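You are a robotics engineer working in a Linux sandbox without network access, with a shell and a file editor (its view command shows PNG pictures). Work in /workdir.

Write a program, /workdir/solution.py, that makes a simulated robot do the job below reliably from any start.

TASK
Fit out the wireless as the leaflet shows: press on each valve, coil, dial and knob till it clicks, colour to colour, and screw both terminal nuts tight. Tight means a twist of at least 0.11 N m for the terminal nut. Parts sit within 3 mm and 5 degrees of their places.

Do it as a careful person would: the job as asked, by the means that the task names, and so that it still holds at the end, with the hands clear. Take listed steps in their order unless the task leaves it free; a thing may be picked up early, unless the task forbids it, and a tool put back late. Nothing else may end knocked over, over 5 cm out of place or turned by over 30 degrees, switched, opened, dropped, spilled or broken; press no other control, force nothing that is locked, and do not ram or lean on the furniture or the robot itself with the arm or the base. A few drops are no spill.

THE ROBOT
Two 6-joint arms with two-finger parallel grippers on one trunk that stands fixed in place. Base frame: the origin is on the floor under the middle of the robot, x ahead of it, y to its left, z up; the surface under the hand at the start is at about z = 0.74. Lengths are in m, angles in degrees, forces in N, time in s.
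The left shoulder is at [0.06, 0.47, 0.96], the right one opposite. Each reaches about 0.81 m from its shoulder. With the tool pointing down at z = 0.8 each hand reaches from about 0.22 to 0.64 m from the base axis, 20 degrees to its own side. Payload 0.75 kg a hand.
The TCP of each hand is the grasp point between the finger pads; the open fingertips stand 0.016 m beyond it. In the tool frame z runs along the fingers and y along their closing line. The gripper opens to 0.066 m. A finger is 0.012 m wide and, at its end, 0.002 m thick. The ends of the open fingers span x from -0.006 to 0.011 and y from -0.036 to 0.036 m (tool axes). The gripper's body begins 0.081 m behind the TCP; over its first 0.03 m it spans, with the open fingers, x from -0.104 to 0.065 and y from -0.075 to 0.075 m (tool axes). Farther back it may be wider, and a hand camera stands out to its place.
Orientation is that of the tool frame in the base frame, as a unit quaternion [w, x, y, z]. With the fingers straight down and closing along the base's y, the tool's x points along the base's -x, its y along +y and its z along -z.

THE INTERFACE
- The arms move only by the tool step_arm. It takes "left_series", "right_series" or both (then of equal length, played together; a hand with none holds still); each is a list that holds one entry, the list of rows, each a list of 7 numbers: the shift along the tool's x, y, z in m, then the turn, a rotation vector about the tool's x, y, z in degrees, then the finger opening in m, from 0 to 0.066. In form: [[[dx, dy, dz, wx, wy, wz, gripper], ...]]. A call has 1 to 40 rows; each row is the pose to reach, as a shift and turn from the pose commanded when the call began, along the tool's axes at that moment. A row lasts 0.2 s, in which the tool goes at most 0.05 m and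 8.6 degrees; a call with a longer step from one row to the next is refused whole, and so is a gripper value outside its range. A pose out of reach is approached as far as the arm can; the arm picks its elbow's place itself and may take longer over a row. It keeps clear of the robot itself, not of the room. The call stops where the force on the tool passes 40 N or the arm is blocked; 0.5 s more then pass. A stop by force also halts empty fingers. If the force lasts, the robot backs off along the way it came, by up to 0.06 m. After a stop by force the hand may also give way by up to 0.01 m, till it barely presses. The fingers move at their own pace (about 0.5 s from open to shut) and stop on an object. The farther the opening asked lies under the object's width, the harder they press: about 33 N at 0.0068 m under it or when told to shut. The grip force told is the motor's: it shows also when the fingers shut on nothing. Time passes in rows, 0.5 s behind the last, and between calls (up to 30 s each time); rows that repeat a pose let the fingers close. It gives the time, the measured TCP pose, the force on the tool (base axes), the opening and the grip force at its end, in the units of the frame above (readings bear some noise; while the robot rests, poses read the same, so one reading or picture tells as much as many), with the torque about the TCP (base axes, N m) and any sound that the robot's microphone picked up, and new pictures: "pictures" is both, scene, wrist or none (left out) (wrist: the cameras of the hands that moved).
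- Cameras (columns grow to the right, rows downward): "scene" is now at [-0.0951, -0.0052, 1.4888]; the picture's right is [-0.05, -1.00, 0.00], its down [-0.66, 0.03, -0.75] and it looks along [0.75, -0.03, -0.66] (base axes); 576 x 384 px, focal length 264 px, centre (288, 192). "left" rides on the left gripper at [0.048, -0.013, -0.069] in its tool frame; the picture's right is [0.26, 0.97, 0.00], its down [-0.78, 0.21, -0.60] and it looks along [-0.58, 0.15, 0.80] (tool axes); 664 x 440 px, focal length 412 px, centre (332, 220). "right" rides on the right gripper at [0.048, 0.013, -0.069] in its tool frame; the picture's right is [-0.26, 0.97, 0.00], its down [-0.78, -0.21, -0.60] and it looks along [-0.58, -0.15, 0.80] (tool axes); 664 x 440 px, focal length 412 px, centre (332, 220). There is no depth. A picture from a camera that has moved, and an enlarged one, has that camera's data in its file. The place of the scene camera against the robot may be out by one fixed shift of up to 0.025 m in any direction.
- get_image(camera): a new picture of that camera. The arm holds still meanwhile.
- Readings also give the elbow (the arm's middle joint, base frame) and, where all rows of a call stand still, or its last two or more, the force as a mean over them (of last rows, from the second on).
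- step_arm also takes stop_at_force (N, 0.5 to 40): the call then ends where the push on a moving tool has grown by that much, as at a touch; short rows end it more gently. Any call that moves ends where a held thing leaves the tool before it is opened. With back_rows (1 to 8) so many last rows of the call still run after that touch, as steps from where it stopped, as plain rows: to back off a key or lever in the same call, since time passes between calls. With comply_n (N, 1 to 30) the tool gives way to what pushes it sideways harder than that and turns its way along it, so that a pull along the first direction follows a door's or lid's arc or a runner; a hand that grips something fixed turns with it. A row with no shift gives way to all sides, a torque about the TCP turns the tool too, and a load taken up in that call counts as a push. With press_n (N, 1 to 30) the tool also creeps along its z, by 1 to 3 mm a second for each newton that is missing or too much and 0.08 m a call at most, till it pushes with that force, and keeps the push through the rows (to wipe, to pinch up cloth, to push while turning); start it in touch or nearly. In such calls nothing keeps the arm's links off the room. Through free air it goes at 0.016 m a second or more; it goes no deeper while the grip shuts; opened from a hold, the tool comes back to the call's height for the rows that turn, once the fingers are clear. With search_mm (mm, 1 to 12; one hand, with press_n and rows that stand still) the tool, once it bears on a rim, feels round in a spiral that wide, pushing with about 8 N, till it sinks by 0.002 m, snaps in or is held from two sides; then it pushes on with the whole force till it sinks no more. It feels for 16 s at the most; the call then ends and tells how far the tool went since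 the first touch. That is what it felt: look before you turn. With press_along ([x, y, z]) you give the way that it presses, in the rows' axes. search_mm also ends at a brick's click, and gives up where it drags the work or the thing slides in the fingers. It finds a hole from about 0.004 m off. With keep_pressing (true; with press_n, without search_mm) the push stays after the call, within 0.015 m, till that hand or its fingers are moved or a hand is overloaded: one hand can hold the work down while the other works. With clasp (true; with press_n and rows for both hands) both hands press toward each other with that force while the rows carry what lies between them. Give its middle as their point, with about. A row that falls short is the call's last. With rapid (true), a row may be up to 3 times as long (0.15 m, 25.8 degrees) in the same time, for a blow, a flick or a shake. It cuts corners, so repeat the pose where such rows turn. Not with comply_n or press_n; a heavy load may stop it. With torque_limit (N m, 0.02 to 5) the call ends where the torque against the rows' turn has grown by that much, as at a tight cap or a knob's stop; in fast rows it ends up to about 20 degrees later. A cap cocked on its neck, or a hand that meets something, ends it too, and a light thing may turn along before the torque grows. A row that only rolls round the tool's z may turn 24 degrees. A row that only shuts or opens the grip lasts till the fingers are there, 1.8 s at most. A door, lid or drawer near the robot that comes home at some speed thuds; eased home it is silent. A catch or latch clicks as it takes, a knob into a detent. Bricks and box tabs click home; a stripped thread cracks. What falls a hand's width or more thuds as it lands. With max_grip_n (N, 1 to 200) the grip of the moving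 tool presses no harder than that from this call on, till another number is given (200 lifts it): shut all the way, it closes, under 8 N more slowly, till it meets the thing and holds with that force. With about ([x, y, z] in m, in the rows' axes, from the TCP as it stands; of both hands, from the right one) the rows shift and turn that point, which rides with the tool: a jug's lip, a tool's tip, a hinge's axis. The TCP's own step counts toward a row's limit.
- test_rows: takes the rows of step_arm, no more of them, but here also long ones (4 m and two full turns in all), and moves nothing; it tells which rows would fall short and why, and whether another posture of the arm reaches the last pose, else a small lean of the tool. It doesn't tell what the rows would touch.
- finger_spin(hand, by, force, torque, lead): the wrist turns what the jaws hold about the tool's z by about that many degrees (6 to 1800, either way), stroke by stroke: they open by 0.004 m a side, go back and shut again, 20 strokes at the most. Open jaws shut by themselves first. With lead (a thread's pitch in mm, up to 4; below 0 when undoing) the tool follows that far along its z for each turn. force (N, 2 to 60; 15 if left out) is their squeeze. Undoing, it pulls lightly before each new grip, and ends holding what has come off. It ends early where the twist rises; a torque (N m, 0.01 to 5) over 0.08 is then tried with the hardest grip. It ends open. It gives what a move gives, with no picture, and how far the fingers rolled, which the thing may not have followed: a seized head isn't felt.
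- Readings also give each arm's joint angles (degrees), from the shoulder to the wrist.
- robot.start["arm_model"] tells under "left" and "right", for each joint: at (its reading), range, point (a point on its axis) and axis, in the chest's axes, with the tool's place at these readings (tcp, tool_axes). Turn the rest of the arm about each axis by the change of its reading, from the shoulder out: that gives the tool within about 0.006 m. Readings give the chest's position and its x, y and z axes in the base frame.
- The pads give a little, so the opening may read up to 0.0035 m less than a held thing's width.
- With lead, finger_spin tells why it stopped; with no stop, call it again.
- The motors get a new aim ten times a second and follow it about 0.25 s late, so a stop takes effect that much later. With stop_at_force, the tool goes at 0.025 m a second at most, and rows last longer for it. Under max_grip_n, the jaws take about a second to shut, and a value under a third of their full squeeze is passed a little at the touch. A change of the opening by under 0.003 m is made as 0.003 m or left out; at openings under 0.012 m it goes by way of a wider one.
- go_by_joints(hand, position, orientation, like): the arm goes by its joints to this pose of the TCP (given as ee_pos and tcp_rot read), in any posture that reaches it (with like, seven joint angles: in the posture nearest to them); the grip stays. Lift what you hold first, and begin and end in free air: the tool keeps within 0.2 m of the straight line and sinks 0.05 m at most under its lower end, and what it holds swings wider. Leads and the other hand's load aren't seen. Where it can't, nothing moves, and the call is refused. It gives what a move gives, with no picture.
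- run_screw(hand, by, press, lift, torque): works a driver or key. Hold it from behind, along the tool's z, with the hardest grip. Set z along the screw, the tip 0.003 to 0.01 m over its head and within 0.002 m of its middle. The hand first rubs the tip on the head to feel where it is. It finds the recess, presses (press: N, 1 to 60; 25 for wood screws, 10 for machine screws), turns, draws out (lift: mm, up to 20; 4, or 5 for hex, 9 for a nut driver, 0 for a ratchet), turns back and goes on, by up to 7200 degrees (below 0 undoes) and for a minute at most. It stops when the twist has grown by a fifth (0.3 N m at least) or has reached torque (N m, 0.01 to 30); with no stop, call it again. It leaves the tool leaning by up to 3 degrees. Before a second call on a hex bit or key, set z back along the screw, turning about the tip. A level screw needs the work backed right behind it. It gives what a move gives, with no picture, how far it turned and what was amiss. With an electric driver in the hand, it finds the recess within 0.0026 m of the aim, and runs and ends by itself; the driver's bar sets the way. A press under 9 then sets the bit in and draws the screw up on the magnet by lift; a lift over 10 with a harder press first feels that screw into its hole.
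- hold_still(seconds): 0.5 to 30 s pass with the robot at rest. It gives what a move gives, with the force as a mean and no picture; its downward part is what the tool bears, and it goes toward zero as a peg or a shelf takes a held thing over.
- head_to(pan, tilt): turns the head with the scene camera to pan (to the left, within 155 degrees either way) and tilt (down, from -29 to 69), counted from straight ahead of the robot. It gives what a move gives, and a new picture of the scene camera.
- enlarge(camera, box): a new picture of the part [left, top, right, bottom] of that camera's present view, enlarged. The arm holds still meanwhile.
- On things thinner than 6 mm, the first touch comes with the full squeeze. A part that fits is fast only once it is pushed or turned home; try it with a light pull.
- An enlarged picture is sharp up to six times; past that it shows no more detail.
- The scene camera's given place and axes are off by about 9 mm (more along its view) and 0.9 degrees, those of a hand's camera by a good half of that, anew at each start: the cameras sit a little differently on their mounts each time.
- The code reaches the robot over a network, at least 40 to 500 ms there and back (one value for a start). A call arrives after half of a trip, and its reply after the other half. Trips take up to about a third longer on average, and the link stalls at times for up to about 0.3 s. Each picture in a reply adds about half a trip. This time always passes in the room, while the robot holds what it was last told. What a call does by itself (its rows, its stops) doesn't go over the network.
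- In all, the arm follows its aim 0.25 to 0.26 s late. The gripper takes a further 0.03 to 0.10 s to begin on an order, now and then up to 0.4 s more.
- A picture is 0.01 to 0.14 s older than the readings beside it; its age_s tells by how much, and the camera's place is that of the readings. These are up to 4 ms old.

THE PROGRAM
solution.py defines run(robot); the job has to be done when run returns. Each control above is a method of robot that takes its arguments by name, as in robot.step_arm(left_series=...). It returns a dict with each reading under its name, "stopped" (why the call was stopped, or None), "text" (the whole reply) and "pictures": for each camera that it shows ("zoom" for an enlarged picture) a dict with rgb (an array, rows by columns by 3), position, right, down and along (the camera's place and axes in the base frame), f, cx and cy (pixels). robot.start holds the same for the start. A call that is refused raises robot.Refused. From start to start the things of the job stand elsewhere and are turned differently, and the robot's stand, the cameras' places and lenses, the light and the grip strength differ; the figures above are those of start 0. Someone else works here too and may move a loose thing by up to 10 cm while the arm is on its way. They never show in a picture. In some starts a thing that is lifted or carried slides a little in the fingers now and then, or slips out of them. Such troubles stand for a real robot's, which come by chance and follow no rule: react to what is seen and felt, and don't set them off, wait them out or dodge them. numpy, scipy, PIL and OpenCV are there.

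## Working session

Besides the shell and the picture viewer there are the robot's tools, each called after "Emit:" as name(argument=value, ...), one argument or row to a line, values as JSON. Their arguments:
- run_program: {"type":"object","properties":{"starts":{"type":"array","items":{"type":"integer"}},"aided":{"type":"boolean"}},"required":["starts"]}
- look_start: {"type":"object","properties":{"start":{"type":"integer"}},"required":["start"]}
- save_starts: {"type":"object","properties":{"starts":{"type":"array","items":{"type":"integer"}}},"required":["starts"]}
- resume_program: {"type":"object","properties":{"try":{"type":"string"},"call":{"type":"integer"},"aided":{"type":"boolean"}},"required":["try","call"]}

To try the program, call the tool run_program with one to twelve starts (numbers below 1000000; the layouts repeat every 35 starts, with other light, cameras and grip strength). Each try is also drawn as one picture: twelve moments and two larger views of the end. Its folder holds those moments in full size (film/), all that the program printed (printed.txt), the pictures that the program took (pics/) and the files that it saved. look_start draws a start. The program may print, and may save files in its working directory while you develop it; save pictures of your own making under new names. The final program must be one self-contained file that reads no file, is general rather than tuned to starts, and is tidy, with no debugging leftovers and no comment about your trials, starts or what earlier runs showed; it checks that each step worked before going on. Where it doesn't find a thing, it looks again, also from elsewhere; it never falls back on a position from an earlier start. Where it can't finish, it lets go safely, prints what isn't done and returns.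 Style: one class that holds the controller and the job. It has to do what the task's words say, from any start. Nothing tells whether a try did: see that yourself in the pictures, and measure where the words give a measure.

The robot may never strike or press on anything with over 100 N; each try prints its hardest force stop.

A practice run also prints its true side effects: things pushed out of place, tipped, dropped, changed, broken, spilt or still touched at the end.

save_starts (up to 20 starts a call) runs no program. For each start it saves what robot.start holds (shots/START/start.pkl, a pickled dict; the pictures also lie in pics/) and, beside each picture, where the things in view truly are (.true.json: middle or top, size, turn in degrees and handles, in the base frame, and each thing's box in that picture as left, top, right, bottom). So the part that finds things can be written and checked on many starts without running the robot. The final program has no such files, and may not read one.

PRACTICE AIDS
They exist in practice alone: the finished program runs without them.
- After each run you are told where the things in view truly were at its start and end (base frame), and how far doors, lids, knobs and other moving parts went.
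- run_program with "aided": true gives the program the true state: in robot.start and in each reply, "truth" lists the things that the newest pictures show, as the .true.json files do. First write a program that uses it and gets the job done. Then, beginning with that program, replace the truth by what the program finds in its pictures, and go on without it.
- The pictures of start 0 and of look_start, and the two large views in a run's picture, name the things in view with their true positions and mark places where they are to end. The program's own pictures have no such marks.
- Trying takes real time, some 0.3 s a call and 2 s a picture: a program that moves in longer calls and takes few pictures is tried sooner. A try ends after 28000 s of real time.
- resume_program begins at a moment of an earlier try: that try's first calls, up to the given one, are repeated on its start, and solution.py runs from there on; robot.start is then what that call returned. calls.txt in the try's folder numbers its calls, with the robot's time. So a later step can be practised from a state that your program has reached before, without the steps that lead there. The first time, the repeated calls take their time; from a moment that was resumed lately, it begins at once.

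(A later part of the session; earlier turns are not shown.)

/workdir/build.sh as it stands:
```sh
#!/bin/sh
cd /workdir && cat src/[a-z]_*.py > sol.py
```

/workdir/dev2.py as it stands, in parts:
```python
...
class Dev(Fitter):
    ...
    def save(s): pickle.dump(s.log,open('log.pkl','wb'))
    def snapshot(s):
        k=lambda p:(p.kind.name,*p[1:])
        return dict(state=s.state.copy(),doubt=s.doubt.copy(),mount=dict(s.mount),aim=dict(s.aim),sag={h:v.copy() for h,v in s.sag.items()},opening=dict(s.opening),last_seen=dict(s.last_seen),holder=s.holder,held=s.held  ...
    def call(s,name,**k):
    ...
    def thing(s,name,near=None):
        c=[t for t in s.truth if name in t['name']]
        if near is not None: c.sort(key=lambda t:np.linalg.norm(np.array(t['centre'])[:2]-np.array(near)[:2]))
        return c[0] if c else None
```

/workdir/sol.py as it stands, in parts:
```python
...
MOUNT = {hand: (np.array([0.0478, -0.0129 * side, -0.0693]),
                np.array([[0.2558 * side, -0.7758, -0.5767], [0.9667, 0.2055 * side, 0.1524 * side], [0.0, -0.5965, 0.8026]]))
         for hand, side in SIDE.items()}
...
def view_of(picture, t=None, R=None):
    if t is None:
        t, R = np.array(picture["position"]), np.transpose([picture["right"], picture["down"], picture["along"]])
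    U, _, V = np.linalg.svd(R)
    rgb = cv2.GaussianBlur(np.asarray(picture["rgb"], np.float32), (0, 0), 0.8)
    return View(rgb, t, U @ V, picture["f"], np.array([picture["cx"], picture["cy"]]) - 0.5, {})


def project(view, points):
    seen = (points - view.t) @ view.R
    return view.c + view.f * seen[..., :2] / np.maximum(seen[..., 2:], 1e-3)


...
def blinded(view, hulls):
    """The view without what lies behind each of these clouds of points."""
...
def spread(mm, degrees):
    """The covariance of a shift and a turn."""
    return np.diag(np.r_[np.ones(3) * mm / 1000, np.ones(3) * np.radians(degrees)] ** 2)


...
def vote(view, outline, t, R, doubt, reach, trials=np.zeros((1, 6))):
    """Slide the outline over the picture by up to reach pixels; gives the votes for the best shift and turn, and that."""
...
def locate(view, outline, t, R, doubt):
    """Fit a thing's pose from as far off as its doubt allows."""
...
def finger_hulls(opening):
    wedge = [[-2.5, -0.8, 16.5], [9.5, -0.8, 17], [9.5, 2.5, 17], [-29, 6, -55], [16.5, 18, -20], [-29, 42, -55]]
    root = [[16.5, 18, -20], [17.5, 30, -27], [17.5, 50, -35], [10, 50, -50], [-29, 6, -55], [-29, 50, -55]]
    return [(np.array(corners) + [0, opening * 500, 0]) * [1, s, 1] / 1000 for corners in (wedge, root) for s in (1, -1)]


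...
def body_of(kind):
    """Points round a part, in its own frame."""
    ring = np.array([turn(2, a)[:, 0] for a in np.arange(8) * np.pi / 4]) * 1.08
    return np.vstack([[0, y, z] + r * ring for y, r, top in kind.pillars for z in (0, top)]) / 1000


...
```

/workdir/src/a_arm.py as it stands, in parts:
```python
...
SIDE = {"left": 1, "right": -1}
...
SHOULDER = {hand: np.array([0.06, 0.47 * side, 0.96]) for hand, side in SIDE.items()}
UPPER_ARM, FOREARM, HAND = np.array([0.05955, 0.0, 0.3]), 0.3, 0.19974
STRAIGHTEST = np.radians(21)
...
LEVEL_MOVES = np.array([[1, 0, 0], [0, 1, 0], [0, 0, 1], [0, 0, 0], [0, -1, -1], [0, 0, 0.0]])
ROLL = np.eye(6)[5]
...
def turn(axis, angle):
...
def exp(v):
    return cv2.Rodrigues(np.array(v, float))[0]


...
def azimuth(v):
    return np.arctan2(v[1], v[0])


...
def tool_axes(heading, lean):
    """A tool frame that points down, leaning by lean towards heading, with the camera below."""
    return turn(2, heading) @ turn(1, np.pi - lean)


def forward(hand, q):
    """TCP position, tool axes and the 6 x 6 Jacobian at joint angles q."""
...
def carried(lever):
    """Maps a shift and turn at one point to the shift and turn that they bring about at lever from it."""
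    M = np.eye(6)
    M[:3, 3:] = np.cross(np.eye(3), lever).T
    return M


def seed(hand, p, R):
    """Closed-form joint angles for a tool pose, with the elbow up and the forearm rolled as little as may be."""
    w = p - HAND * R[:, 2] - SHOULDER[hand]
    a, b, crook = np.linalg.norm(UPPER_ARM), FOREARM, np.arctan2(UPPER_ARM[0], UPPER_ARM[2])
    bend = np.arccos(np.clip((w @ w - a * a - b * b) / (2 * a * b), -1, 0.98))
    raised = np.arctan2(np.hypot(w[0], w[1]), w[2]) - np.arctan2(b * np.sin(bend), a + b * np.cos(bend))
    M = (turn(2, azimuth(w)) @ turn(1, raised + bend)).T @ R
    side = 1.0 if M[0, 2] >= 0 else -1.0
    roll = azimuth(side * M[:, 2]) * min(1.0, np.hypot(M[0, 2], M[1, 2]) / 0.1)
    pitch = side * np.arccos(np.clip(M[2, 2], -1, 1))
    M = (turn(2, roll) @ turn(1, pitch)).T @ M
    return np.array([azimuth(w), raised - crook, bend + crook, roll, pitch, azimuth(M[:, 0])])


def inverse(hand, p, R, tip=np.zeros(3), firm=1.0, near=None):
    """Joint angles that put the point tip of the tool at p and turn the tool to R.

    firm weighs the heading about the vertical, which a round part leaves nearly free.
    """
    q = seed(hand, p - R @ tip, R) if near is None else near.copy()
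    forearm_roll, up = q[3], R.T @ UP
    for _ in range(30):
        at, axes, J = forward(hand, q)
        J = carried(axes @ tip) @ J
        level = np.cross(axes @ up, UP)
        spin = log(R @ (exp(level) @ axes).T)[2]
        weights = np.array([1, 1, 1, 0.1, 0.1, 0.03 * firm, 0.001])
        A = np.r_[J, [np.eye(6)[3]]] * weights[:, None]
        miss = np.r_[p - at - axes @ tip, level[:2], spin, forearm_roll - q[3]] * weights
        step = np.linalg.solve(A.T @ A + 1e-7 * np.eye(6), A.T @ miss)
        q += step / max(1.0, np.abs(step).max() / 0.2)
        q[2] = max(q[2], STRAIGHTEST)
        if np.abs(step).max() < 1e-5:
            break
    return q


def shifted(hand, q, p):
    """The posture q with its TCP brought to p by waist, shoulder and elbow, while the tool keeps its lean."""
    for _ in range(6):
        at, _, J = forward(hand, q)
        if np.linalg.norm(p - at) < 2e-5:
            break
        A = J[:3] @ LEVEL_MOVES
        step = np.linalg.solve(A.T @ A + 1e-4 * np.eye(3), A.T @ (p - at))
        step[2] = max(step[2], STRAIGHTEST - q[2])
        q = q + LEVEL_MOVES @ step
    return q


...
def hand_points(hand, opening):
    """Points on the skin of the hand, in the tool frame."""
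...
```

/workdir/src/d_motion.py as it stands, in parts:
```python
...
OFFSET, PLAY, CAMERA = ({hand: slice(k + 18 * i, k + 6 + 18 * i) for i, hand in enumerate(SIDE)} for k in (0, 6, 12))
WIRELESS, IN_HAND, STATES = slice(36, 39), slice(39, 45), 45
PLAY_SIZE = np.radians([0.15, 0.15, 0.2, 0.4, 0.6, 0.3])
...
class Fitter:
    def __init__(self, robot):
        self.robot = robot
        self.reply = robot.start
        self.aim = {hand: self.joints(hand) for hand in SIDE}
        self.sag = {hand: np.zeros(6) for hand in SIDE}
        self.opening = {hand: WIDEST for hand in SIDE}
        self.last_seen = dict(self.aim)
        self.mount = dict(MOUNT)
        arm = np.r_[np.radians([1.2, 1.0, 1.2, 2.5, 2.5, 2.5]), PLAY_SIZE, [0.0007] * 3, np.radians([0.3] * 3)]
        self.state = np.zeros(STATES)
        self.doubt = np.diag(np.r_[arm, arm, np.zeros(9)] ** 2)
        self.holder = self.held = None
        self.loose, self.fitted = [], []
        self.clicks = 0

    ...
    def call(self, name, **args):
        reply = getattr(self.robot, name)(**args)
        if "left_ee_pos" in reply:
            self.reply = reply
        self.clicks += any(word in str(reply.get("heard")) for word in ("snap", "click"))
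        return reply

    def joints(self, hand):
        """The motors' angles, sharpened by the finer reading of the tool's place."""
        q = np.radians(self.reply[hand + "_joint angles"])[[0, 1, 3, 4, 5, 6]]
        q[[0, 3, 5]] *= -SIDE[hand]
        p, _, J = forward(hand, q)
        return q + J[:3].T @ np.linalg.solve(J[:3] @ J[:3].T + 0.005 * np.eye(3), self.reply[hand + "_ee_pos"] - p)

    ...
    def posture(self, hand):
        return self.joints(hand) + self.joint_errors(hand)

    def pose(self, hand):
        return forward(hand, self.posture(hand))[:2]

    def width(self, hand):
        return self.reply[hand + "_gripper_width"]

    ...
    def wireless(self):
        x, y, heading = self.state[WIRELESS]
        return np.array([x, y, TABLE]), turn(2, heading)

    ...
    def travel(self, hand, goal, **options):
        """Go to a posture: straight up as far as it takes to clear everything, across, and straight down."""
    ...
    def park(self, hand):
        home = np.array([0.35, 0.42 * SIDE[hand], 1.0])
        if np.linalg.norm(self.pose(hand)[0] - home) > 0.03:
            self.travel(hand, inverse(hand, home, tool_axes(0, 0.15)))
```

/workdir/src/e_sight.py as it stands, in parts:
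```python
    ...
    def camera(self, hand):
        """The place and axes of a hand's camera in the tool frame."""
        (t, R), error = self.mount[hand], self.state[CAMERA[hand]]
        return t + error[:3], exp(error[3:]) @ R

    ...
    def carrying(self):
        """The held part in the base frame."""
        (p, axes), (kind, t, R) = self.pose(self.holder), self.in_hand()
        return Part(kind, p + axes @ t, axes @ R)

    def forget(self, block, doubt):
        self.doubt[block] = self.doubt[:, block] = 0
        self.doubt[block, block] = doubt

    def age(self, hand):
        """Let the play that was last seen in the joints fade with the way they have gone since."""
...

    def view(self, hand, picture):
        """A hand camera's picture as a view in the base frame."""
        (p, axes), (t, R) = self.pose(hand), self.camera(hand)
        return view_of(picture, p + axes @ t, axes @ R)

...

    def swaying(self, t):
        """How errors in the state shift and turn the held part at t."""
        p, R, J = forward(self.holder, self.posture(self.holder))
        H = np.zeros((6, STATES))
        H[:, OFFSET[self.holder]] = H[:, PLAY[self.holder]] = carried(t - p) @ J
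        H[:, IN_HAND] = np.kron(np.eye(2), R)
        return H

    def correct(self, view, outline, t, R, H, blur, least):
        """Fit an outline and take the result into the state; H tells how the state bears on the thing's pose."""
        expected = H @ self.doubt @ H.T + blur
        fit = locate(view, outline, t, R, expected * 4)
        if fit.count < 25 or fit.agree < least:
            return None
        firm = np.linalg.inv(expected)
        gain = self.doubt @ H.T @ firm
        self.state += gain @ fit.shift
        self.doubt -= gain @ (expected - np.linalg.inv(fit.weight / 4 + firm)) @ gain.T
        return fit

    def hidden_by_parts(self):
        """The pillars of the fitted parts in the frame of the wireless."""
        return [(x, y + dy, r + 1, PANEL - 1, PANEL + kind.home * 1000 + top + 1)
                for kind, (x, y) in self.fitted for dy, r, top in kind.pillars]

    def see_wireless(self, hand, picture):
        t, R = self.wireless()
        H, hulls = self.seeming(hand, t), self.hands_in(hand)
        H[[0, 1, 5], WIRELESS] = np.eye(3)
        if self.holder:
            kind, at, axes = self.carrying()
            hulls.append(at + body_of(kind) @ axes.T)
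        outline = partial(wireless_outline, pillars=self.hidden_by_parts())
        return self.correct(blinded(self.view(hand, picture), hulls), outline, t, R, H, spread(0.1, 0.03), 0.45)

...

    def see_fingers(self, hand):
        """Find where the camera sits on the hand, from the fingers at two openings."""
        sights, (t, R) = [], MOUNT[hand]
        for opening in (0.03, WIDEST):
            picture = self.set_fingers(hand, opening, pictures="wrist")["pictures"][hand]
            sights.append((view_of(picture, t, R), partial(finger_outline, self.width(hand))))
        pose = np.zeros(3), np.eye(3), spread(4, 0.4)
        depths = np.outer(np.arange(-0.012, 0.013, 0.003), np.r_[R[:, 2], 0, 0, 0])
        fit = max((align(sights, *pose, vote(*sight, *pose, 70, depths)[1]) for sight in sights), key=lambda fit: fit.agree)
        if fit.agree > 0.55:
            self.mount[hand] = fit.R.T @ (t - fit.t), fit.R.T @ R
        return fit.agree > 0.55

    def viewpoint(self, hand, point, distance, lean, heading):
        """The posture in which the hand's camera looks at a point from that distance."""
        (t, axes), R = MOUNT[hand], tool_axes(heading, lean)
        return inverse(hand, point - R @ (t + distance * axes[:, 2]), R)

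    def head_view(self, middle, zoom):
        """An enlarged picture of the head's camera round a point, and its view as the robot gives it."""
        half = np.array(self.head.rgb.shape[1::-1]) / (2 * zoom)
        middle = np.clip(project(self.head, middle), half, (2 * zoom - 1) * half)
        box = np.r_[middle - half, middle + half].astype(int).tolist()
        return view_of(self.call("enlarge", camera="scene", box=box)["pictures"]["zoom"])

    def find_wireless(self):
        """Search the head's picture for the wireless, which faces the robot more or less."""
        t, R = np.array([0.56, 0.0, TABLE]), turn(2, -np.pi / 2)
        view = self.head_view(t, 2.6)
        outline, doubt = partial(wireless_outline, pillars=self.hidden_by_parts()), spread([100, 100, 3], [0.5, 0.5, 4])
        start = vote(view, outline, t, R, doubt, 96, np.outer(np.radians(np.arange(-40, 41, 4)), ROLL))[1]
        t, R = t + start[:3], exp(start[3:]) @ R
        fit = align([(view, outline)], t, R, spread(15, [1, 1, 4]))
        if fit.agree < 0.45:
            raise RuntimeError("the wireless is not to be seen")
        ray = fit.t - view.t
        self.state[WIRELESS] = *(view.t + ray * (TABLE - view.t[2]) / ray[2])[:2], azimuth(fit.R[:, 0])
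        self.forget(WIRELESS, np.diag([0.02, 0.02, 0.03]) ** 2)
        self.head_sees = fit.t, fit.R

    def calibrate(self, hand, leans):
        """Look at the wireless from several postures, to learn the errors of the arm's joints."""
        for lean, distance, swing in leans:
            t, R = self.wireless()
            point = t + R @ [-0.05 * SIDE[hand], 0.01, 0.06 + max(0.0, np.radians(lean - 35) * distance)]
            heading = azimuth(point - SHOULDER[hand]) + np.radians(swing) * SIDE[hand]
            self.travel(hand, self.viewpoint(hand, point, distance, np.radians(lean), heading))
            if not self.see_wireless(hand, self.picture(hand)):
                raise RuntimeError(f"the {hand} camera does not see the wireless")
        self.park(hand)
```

```bash
cd /workdir && python3 - <<'E'
import re
def sub(f,a,b,n=1):
    s=open(f).read(); assert s.count(a)>=1,(f,a); open(f,'w').write(s.replace(a,b) if n==0 else s.replace(a,b,n))
A='src/a_arm.py'
sub(A,'''def seed(hand, p, R):''','''def stretch(hand, p, R):
    """How far the wrist is from the shoulder at a tool pose."""
    return np.linalg.norm(p - HAND * R[:, 2] - SHOULDER[hand])


def joint_step(A, miss, q, damping):
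    """The least-squares step of the joints that leaves the elbow bent."""
    N, pull = A.T @ A + damping * np.eye(A.shape[1]), A.T @ miss
    if q[2] + np.linalg.solve(N, pull)[2] < STRAIGHTEST:
        N[2, 2] += 1e3
        pull[2] += 1e3 * (STRAIGHTEST - q[2])
    step = np.linalg.solve(N, pull)
    return step / max(1.0, np.abs(step).max() / 0.2)


def seed(hand, p, R):''')
sub(A,'''        step = np.linalg.solve(A.T @ A + 1e-7 * np.eye(6), A.T @ miss)
        q += step / max(1.0, np.abs(step).max() / 0.2)
        q[2] = max(q[2], STRAIGHTEST)
''','''        step = joint_step(A, miss, q, 1e-7)
        q += step
''')
sub(A,'''        A = J[:3] @ LEVEL_MOVES
        step = np.linalg.solve(A.T @ A + 1e-4 * np.eye(3), A.T @ (p - at))
        step[2] = max(step[2], STRAIGHTEST - q[2])
        q = q + LEVEL_MOVES @ step
''','''        q = q + LEVEL_MOVES @ joint_step(J[:3] @ LEVEL_MOVES, p - at, q, 1e-4)
''')
sub(A,"for _ in range(6):","for _ in range(12):")
M='src/d_motion.py'
sub(M,"WIRELESS, IN_HAND, STATES = slice(36, 39), slice(39, 45), 45","WIRELESS, IN_HAND, HEAD, STATES = slice(36, 39), slice(39, 45), slice(45, 51), 51")
sub(M,"""        self.doubt = np.diag(np.r_[arm, arm, np.zeros(9)] ** 2)
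""","""        self.state[WIRELESS] = 0.56, 0.0, -np.pi / 2
        self.doubt = np.diag(np.r_[arm, arm, np.zeros(15)] ** 2)
        self.doubt[HEAD, HEAD] = spread(14, 0.7)
        self.head = None
""")
S='src/e_sight.py'
s=open(S).read()
a=s.index('    def correct('); b=s.index('    def hidden_by_parts')
s=s[:a]+'''    def correct(self, expect, outline, blur):
        """Fit an outline and take the result into the state.

        expect() gives the view, the thing's pose, and how errors in the state bear on that pose.
        """
        for final in (False, True):
            view, t, R, H = expect()
            expected = H @ self.doubt @ H.T + blur
            fit = locate(view, outline, t, R, expected * 4)
            if fit.count < 25 or fit.agree < 0.45:
                return None
            firm = np.linalg.inv(expected)
            gain = self.doubt @ H.T @ firm
            self.state += gain @ fit.shift
            if final or np.abs(fit.shift * [1, 1, 1, 0.2, 0.2, 0.2]).max() < 0.006:
                self.doubt -= gain @ (expected - np.linalg.inv(fit.weight / 4 + firm)) @ gain.T
                return fit

'''+s[b:]
a=s.index('    def see_wireless('); b=s.index('    def see_fingers')
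s=s[:a]+'''    def see_wireless(self, camera, picture):
        def expect():
            t, R = self.wireless()
            H, hulls = self.seeming(camera, t), self.hands_in(camera)
            H[[0, 1, 5], WIRELESS] = np.eye(3)
            if self.holder:
                kind, at, axes = self.carrying()
                hulls.append(at + body_of(kind) @ axes.T)
            return blinded(self.view(camera, picture), hulls), t, R, H

        return self.correct(expect, partial(wireless_outline, pillars=self.hidden_by_parts()), spread(0.1, 0.03))

    def see_held(self, camera, picture):
        def expect():
            _, t, R = self.carrying()
            view = blinded(self.view(camera, picture), self.hands_in(camera) if camera != self.holder else [])
            return view, t, R, self.seeming(camera, t) + self.swaying(t)

        return self.correct(expect, self.held.kind.outline, spread(0.15, 0.3))

'''+s[b:]
a=s.index('    def view(self'); b=s.index('    def swaying')
s=s[:a]+'''    def eye(self, camera):
        """The place and axes of a camera in the base frame."""
        if camera == "scene":
            return self.head.t + self.state[HEAD][:3], exp(self.state[HEAD][3:]) @ self.head.R
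        (p, axes), (t, R) = self.pose(camera), self.camera(camera)
        return p + axes @ t, axes @ R

    def view(self, camera, picture):
        return view_of(picture, *self.eye(camera))

    def picture(self, camera, at=None, zoom=2.0):
        """A new picture, enlarged round a point if one is given."""
        if camera in SIDE:
            self.age(camera)
        if at is None:
            return self.call("get_image", camera=camera)["pictures"][camera]
        whole = self.view(camera, self.robot.start["pictures"][camera])
        half = np.array(whole.rgb.shape[1::-1]) / (2 * zoom)
        middle = np.clip(project(whole, at), half, (2 * zoom - 1) * half)
        return self.call("enlarge", camera=camera, box=np.r_[middle - half, middle + half].astype(int).tolist())["pictures"]["zoom"]

    def hands_in(self, camera):
        """Clouds of points that stand in a camera's way: its own fingers and the other hands."""
        hulls = []
        for hand in SIDE:
            (p, R), points = self.pose(hand), hand_points(hand, self.width(hand))
            parts = finger_hulls(self.width(hand)) + ([] if hand == camera else [points[points[:, 2] < -0.06]])
            hulls += [p + part @ R.T for part in parts]
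        return hulls

    def seeming(self, camera, t):
        """How errors in the state make a thing at t seem shifted and turned to a camera."""
        H, from_eye = np.zeros((6, STATES)), -carried(t - self.eye(camera)[0])
        if camera == "scene":
            H[:, HEAD] = from_eye
        else:
            p, R, J = forward(camera, self.posture(camera))
            H[:, OFFSET[camera]] = H[:, PLAY[camera]] = -carried(t - p) @ J
            H[:, CAMERA[camera]] = from_eye @ np.kron(np.eye(2), R)
        return H

'''+s[b:]
a=s.index('    def viewpoint(')
s=s[:a]+'''    def viewpoint(self, hand, point, distance, lean, heading):
        """The tool pose at which the hand's camera looks at a point from that distance, leaning more if it must."""
        t, axes = MOUNT[hand]
        for lean in np.arange(lean, 1.2, 0.05):
            R = tool_axes(heading, lean)
            p = point - R @ (t + distance * axes[:, 2])
            if stretch(hand, p, R) < 0.575:
                break
        return p, R

    def find_wireless(self):
        """Search the head's picture for the wireless, which faces the robot more or less; gives that picture."""
        for tilt in (48, 42, 54):
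            if self.head is None or tilt != 48:
                self.head = view_of(self.call("head_to", pan=0, tilt=tilt)["pictures"]["scene"])
            t, R = self.wireless()[0], turn(2, -np.pi / 2)
            picture = self.picture("scene", t - [0.04, 0, 0], 2.8)
            if self.doubt[WIRELESS, WIRELESS].any() and self.see_wireless("scene", picture):
                return picture
            outline, headings = partial(wireless_outline, pillars=self.hidden_by_parts()), np.radians(np.arange(-40, 41, 4))
            found = vote(self.view("scene", picture), outline, t, R, spread([100, 100, 1], [0.1, 0.1, 4]), 96, np.outer(headings, ROLL))[1]
            self.state[WIRELESS] = *(t + found[:3])[:2], azimuth(R[:, 0]) + found[5]
            self.forget(WIRELESS, np.diag([0.04, 0.04, 0.05]) ** 2)
            if self.see_wireless("scene", picture):
                return picture
        raise RuntimeError("the wireless is not to be seen")

    def calibrate(self, hand):
        """Look at the wireless from several postures, to learn the errors of the arm's joints."""
        good = 0
        for lean, distance, swing in ((20, 0.33, 0), (25, 0.26, 30), (50, 0.28, 0), (10, 0.24, -25), (30, 0.36, 15), (15, 0.3, -10)):
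            t, R = self.wireless()
            point = t + R @ [-0.04 * SIDE[hand], 0.01, 0.06 + max(0.0, np.radians(lean - 35) * distance)]
            heading = azimuth(point - SHOULDER[hand]) + np.radians(swing) * SIDE[hand]
            self.travel(hand, inverse(hand, *self.viewpoint(hand, point, distance, np.radians(lean), heading)))
            good += self.see_wireless(hand, self.picture(hand)) is not None
            if good == 4:
                return self.park(hand)
        raise RuntimeError(f"the {hand} camera does not see the wireless")
'''
open(S,'w').write(s)
sub('dev2.py',"head_sees=getattr(s,'head_sees',None)","head=s.head and (s.head.t,s.head.R)")
E
./build.sh; cat > solution.py <<'E'
import sys; sys.path.insert(0,'/workdir')
from dev2 import *
class X(Dev):
    def correct(s,*a):
        f=super().correct(*a); s.notes.append('%.2f/%d'%(f.agree,f.count) if f else 'NONE'); return f
def run(robot):
    x=X(robot)
    for h in SIDE: x.park(h); x.notes.append(x.see_fingers(h))
    x.find_wireless(); w=x.state[WIRELESS]*[1000,1000,57.3]
    for h in SIDE: x.calibrate(h)
    x.find_wireless()
    for s in (1,-1): x.picture('scene',np.array([0.52,0.3*s,0.76]),3.2)
    print(*x.notes); print(w,x.state[WIRELESS]*[1000,1000,57.3],x.thing('wireless')['centre'],x.thing('wireless')['yaw'])
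    x.save()
E
python3 -c "
from sol import *
for h in SIDE:
  for p in ([.7,0,.9],[.9,0,.9],[.6,0,1.2]):
    q=inverse(h,np.array(p),tool_axes(0,0.1)); print(np.degrees(q).round(0),forward(h,q)[0].round(3))
"
```

```text
[-36.  67.  21.  -2.  42. -15.] [0.666 0.025 0.904]
[-29.  74.  21.   6.  10. -21.] [0.755 0.081 0.907]
[-41.  41.  21.  -1.  58. -17.] [0.571 0.025 1.192]
[36. 67. 21.  2. 42. 15.] [ 0.666 -0.025  0.904]
[29. 74. 21. -6. 10. 21.] [ 0.755 -0.081  0.907]
[41. 41. 21.  1. 58. 17.] [ 0.571 -0.025  1.192]
```

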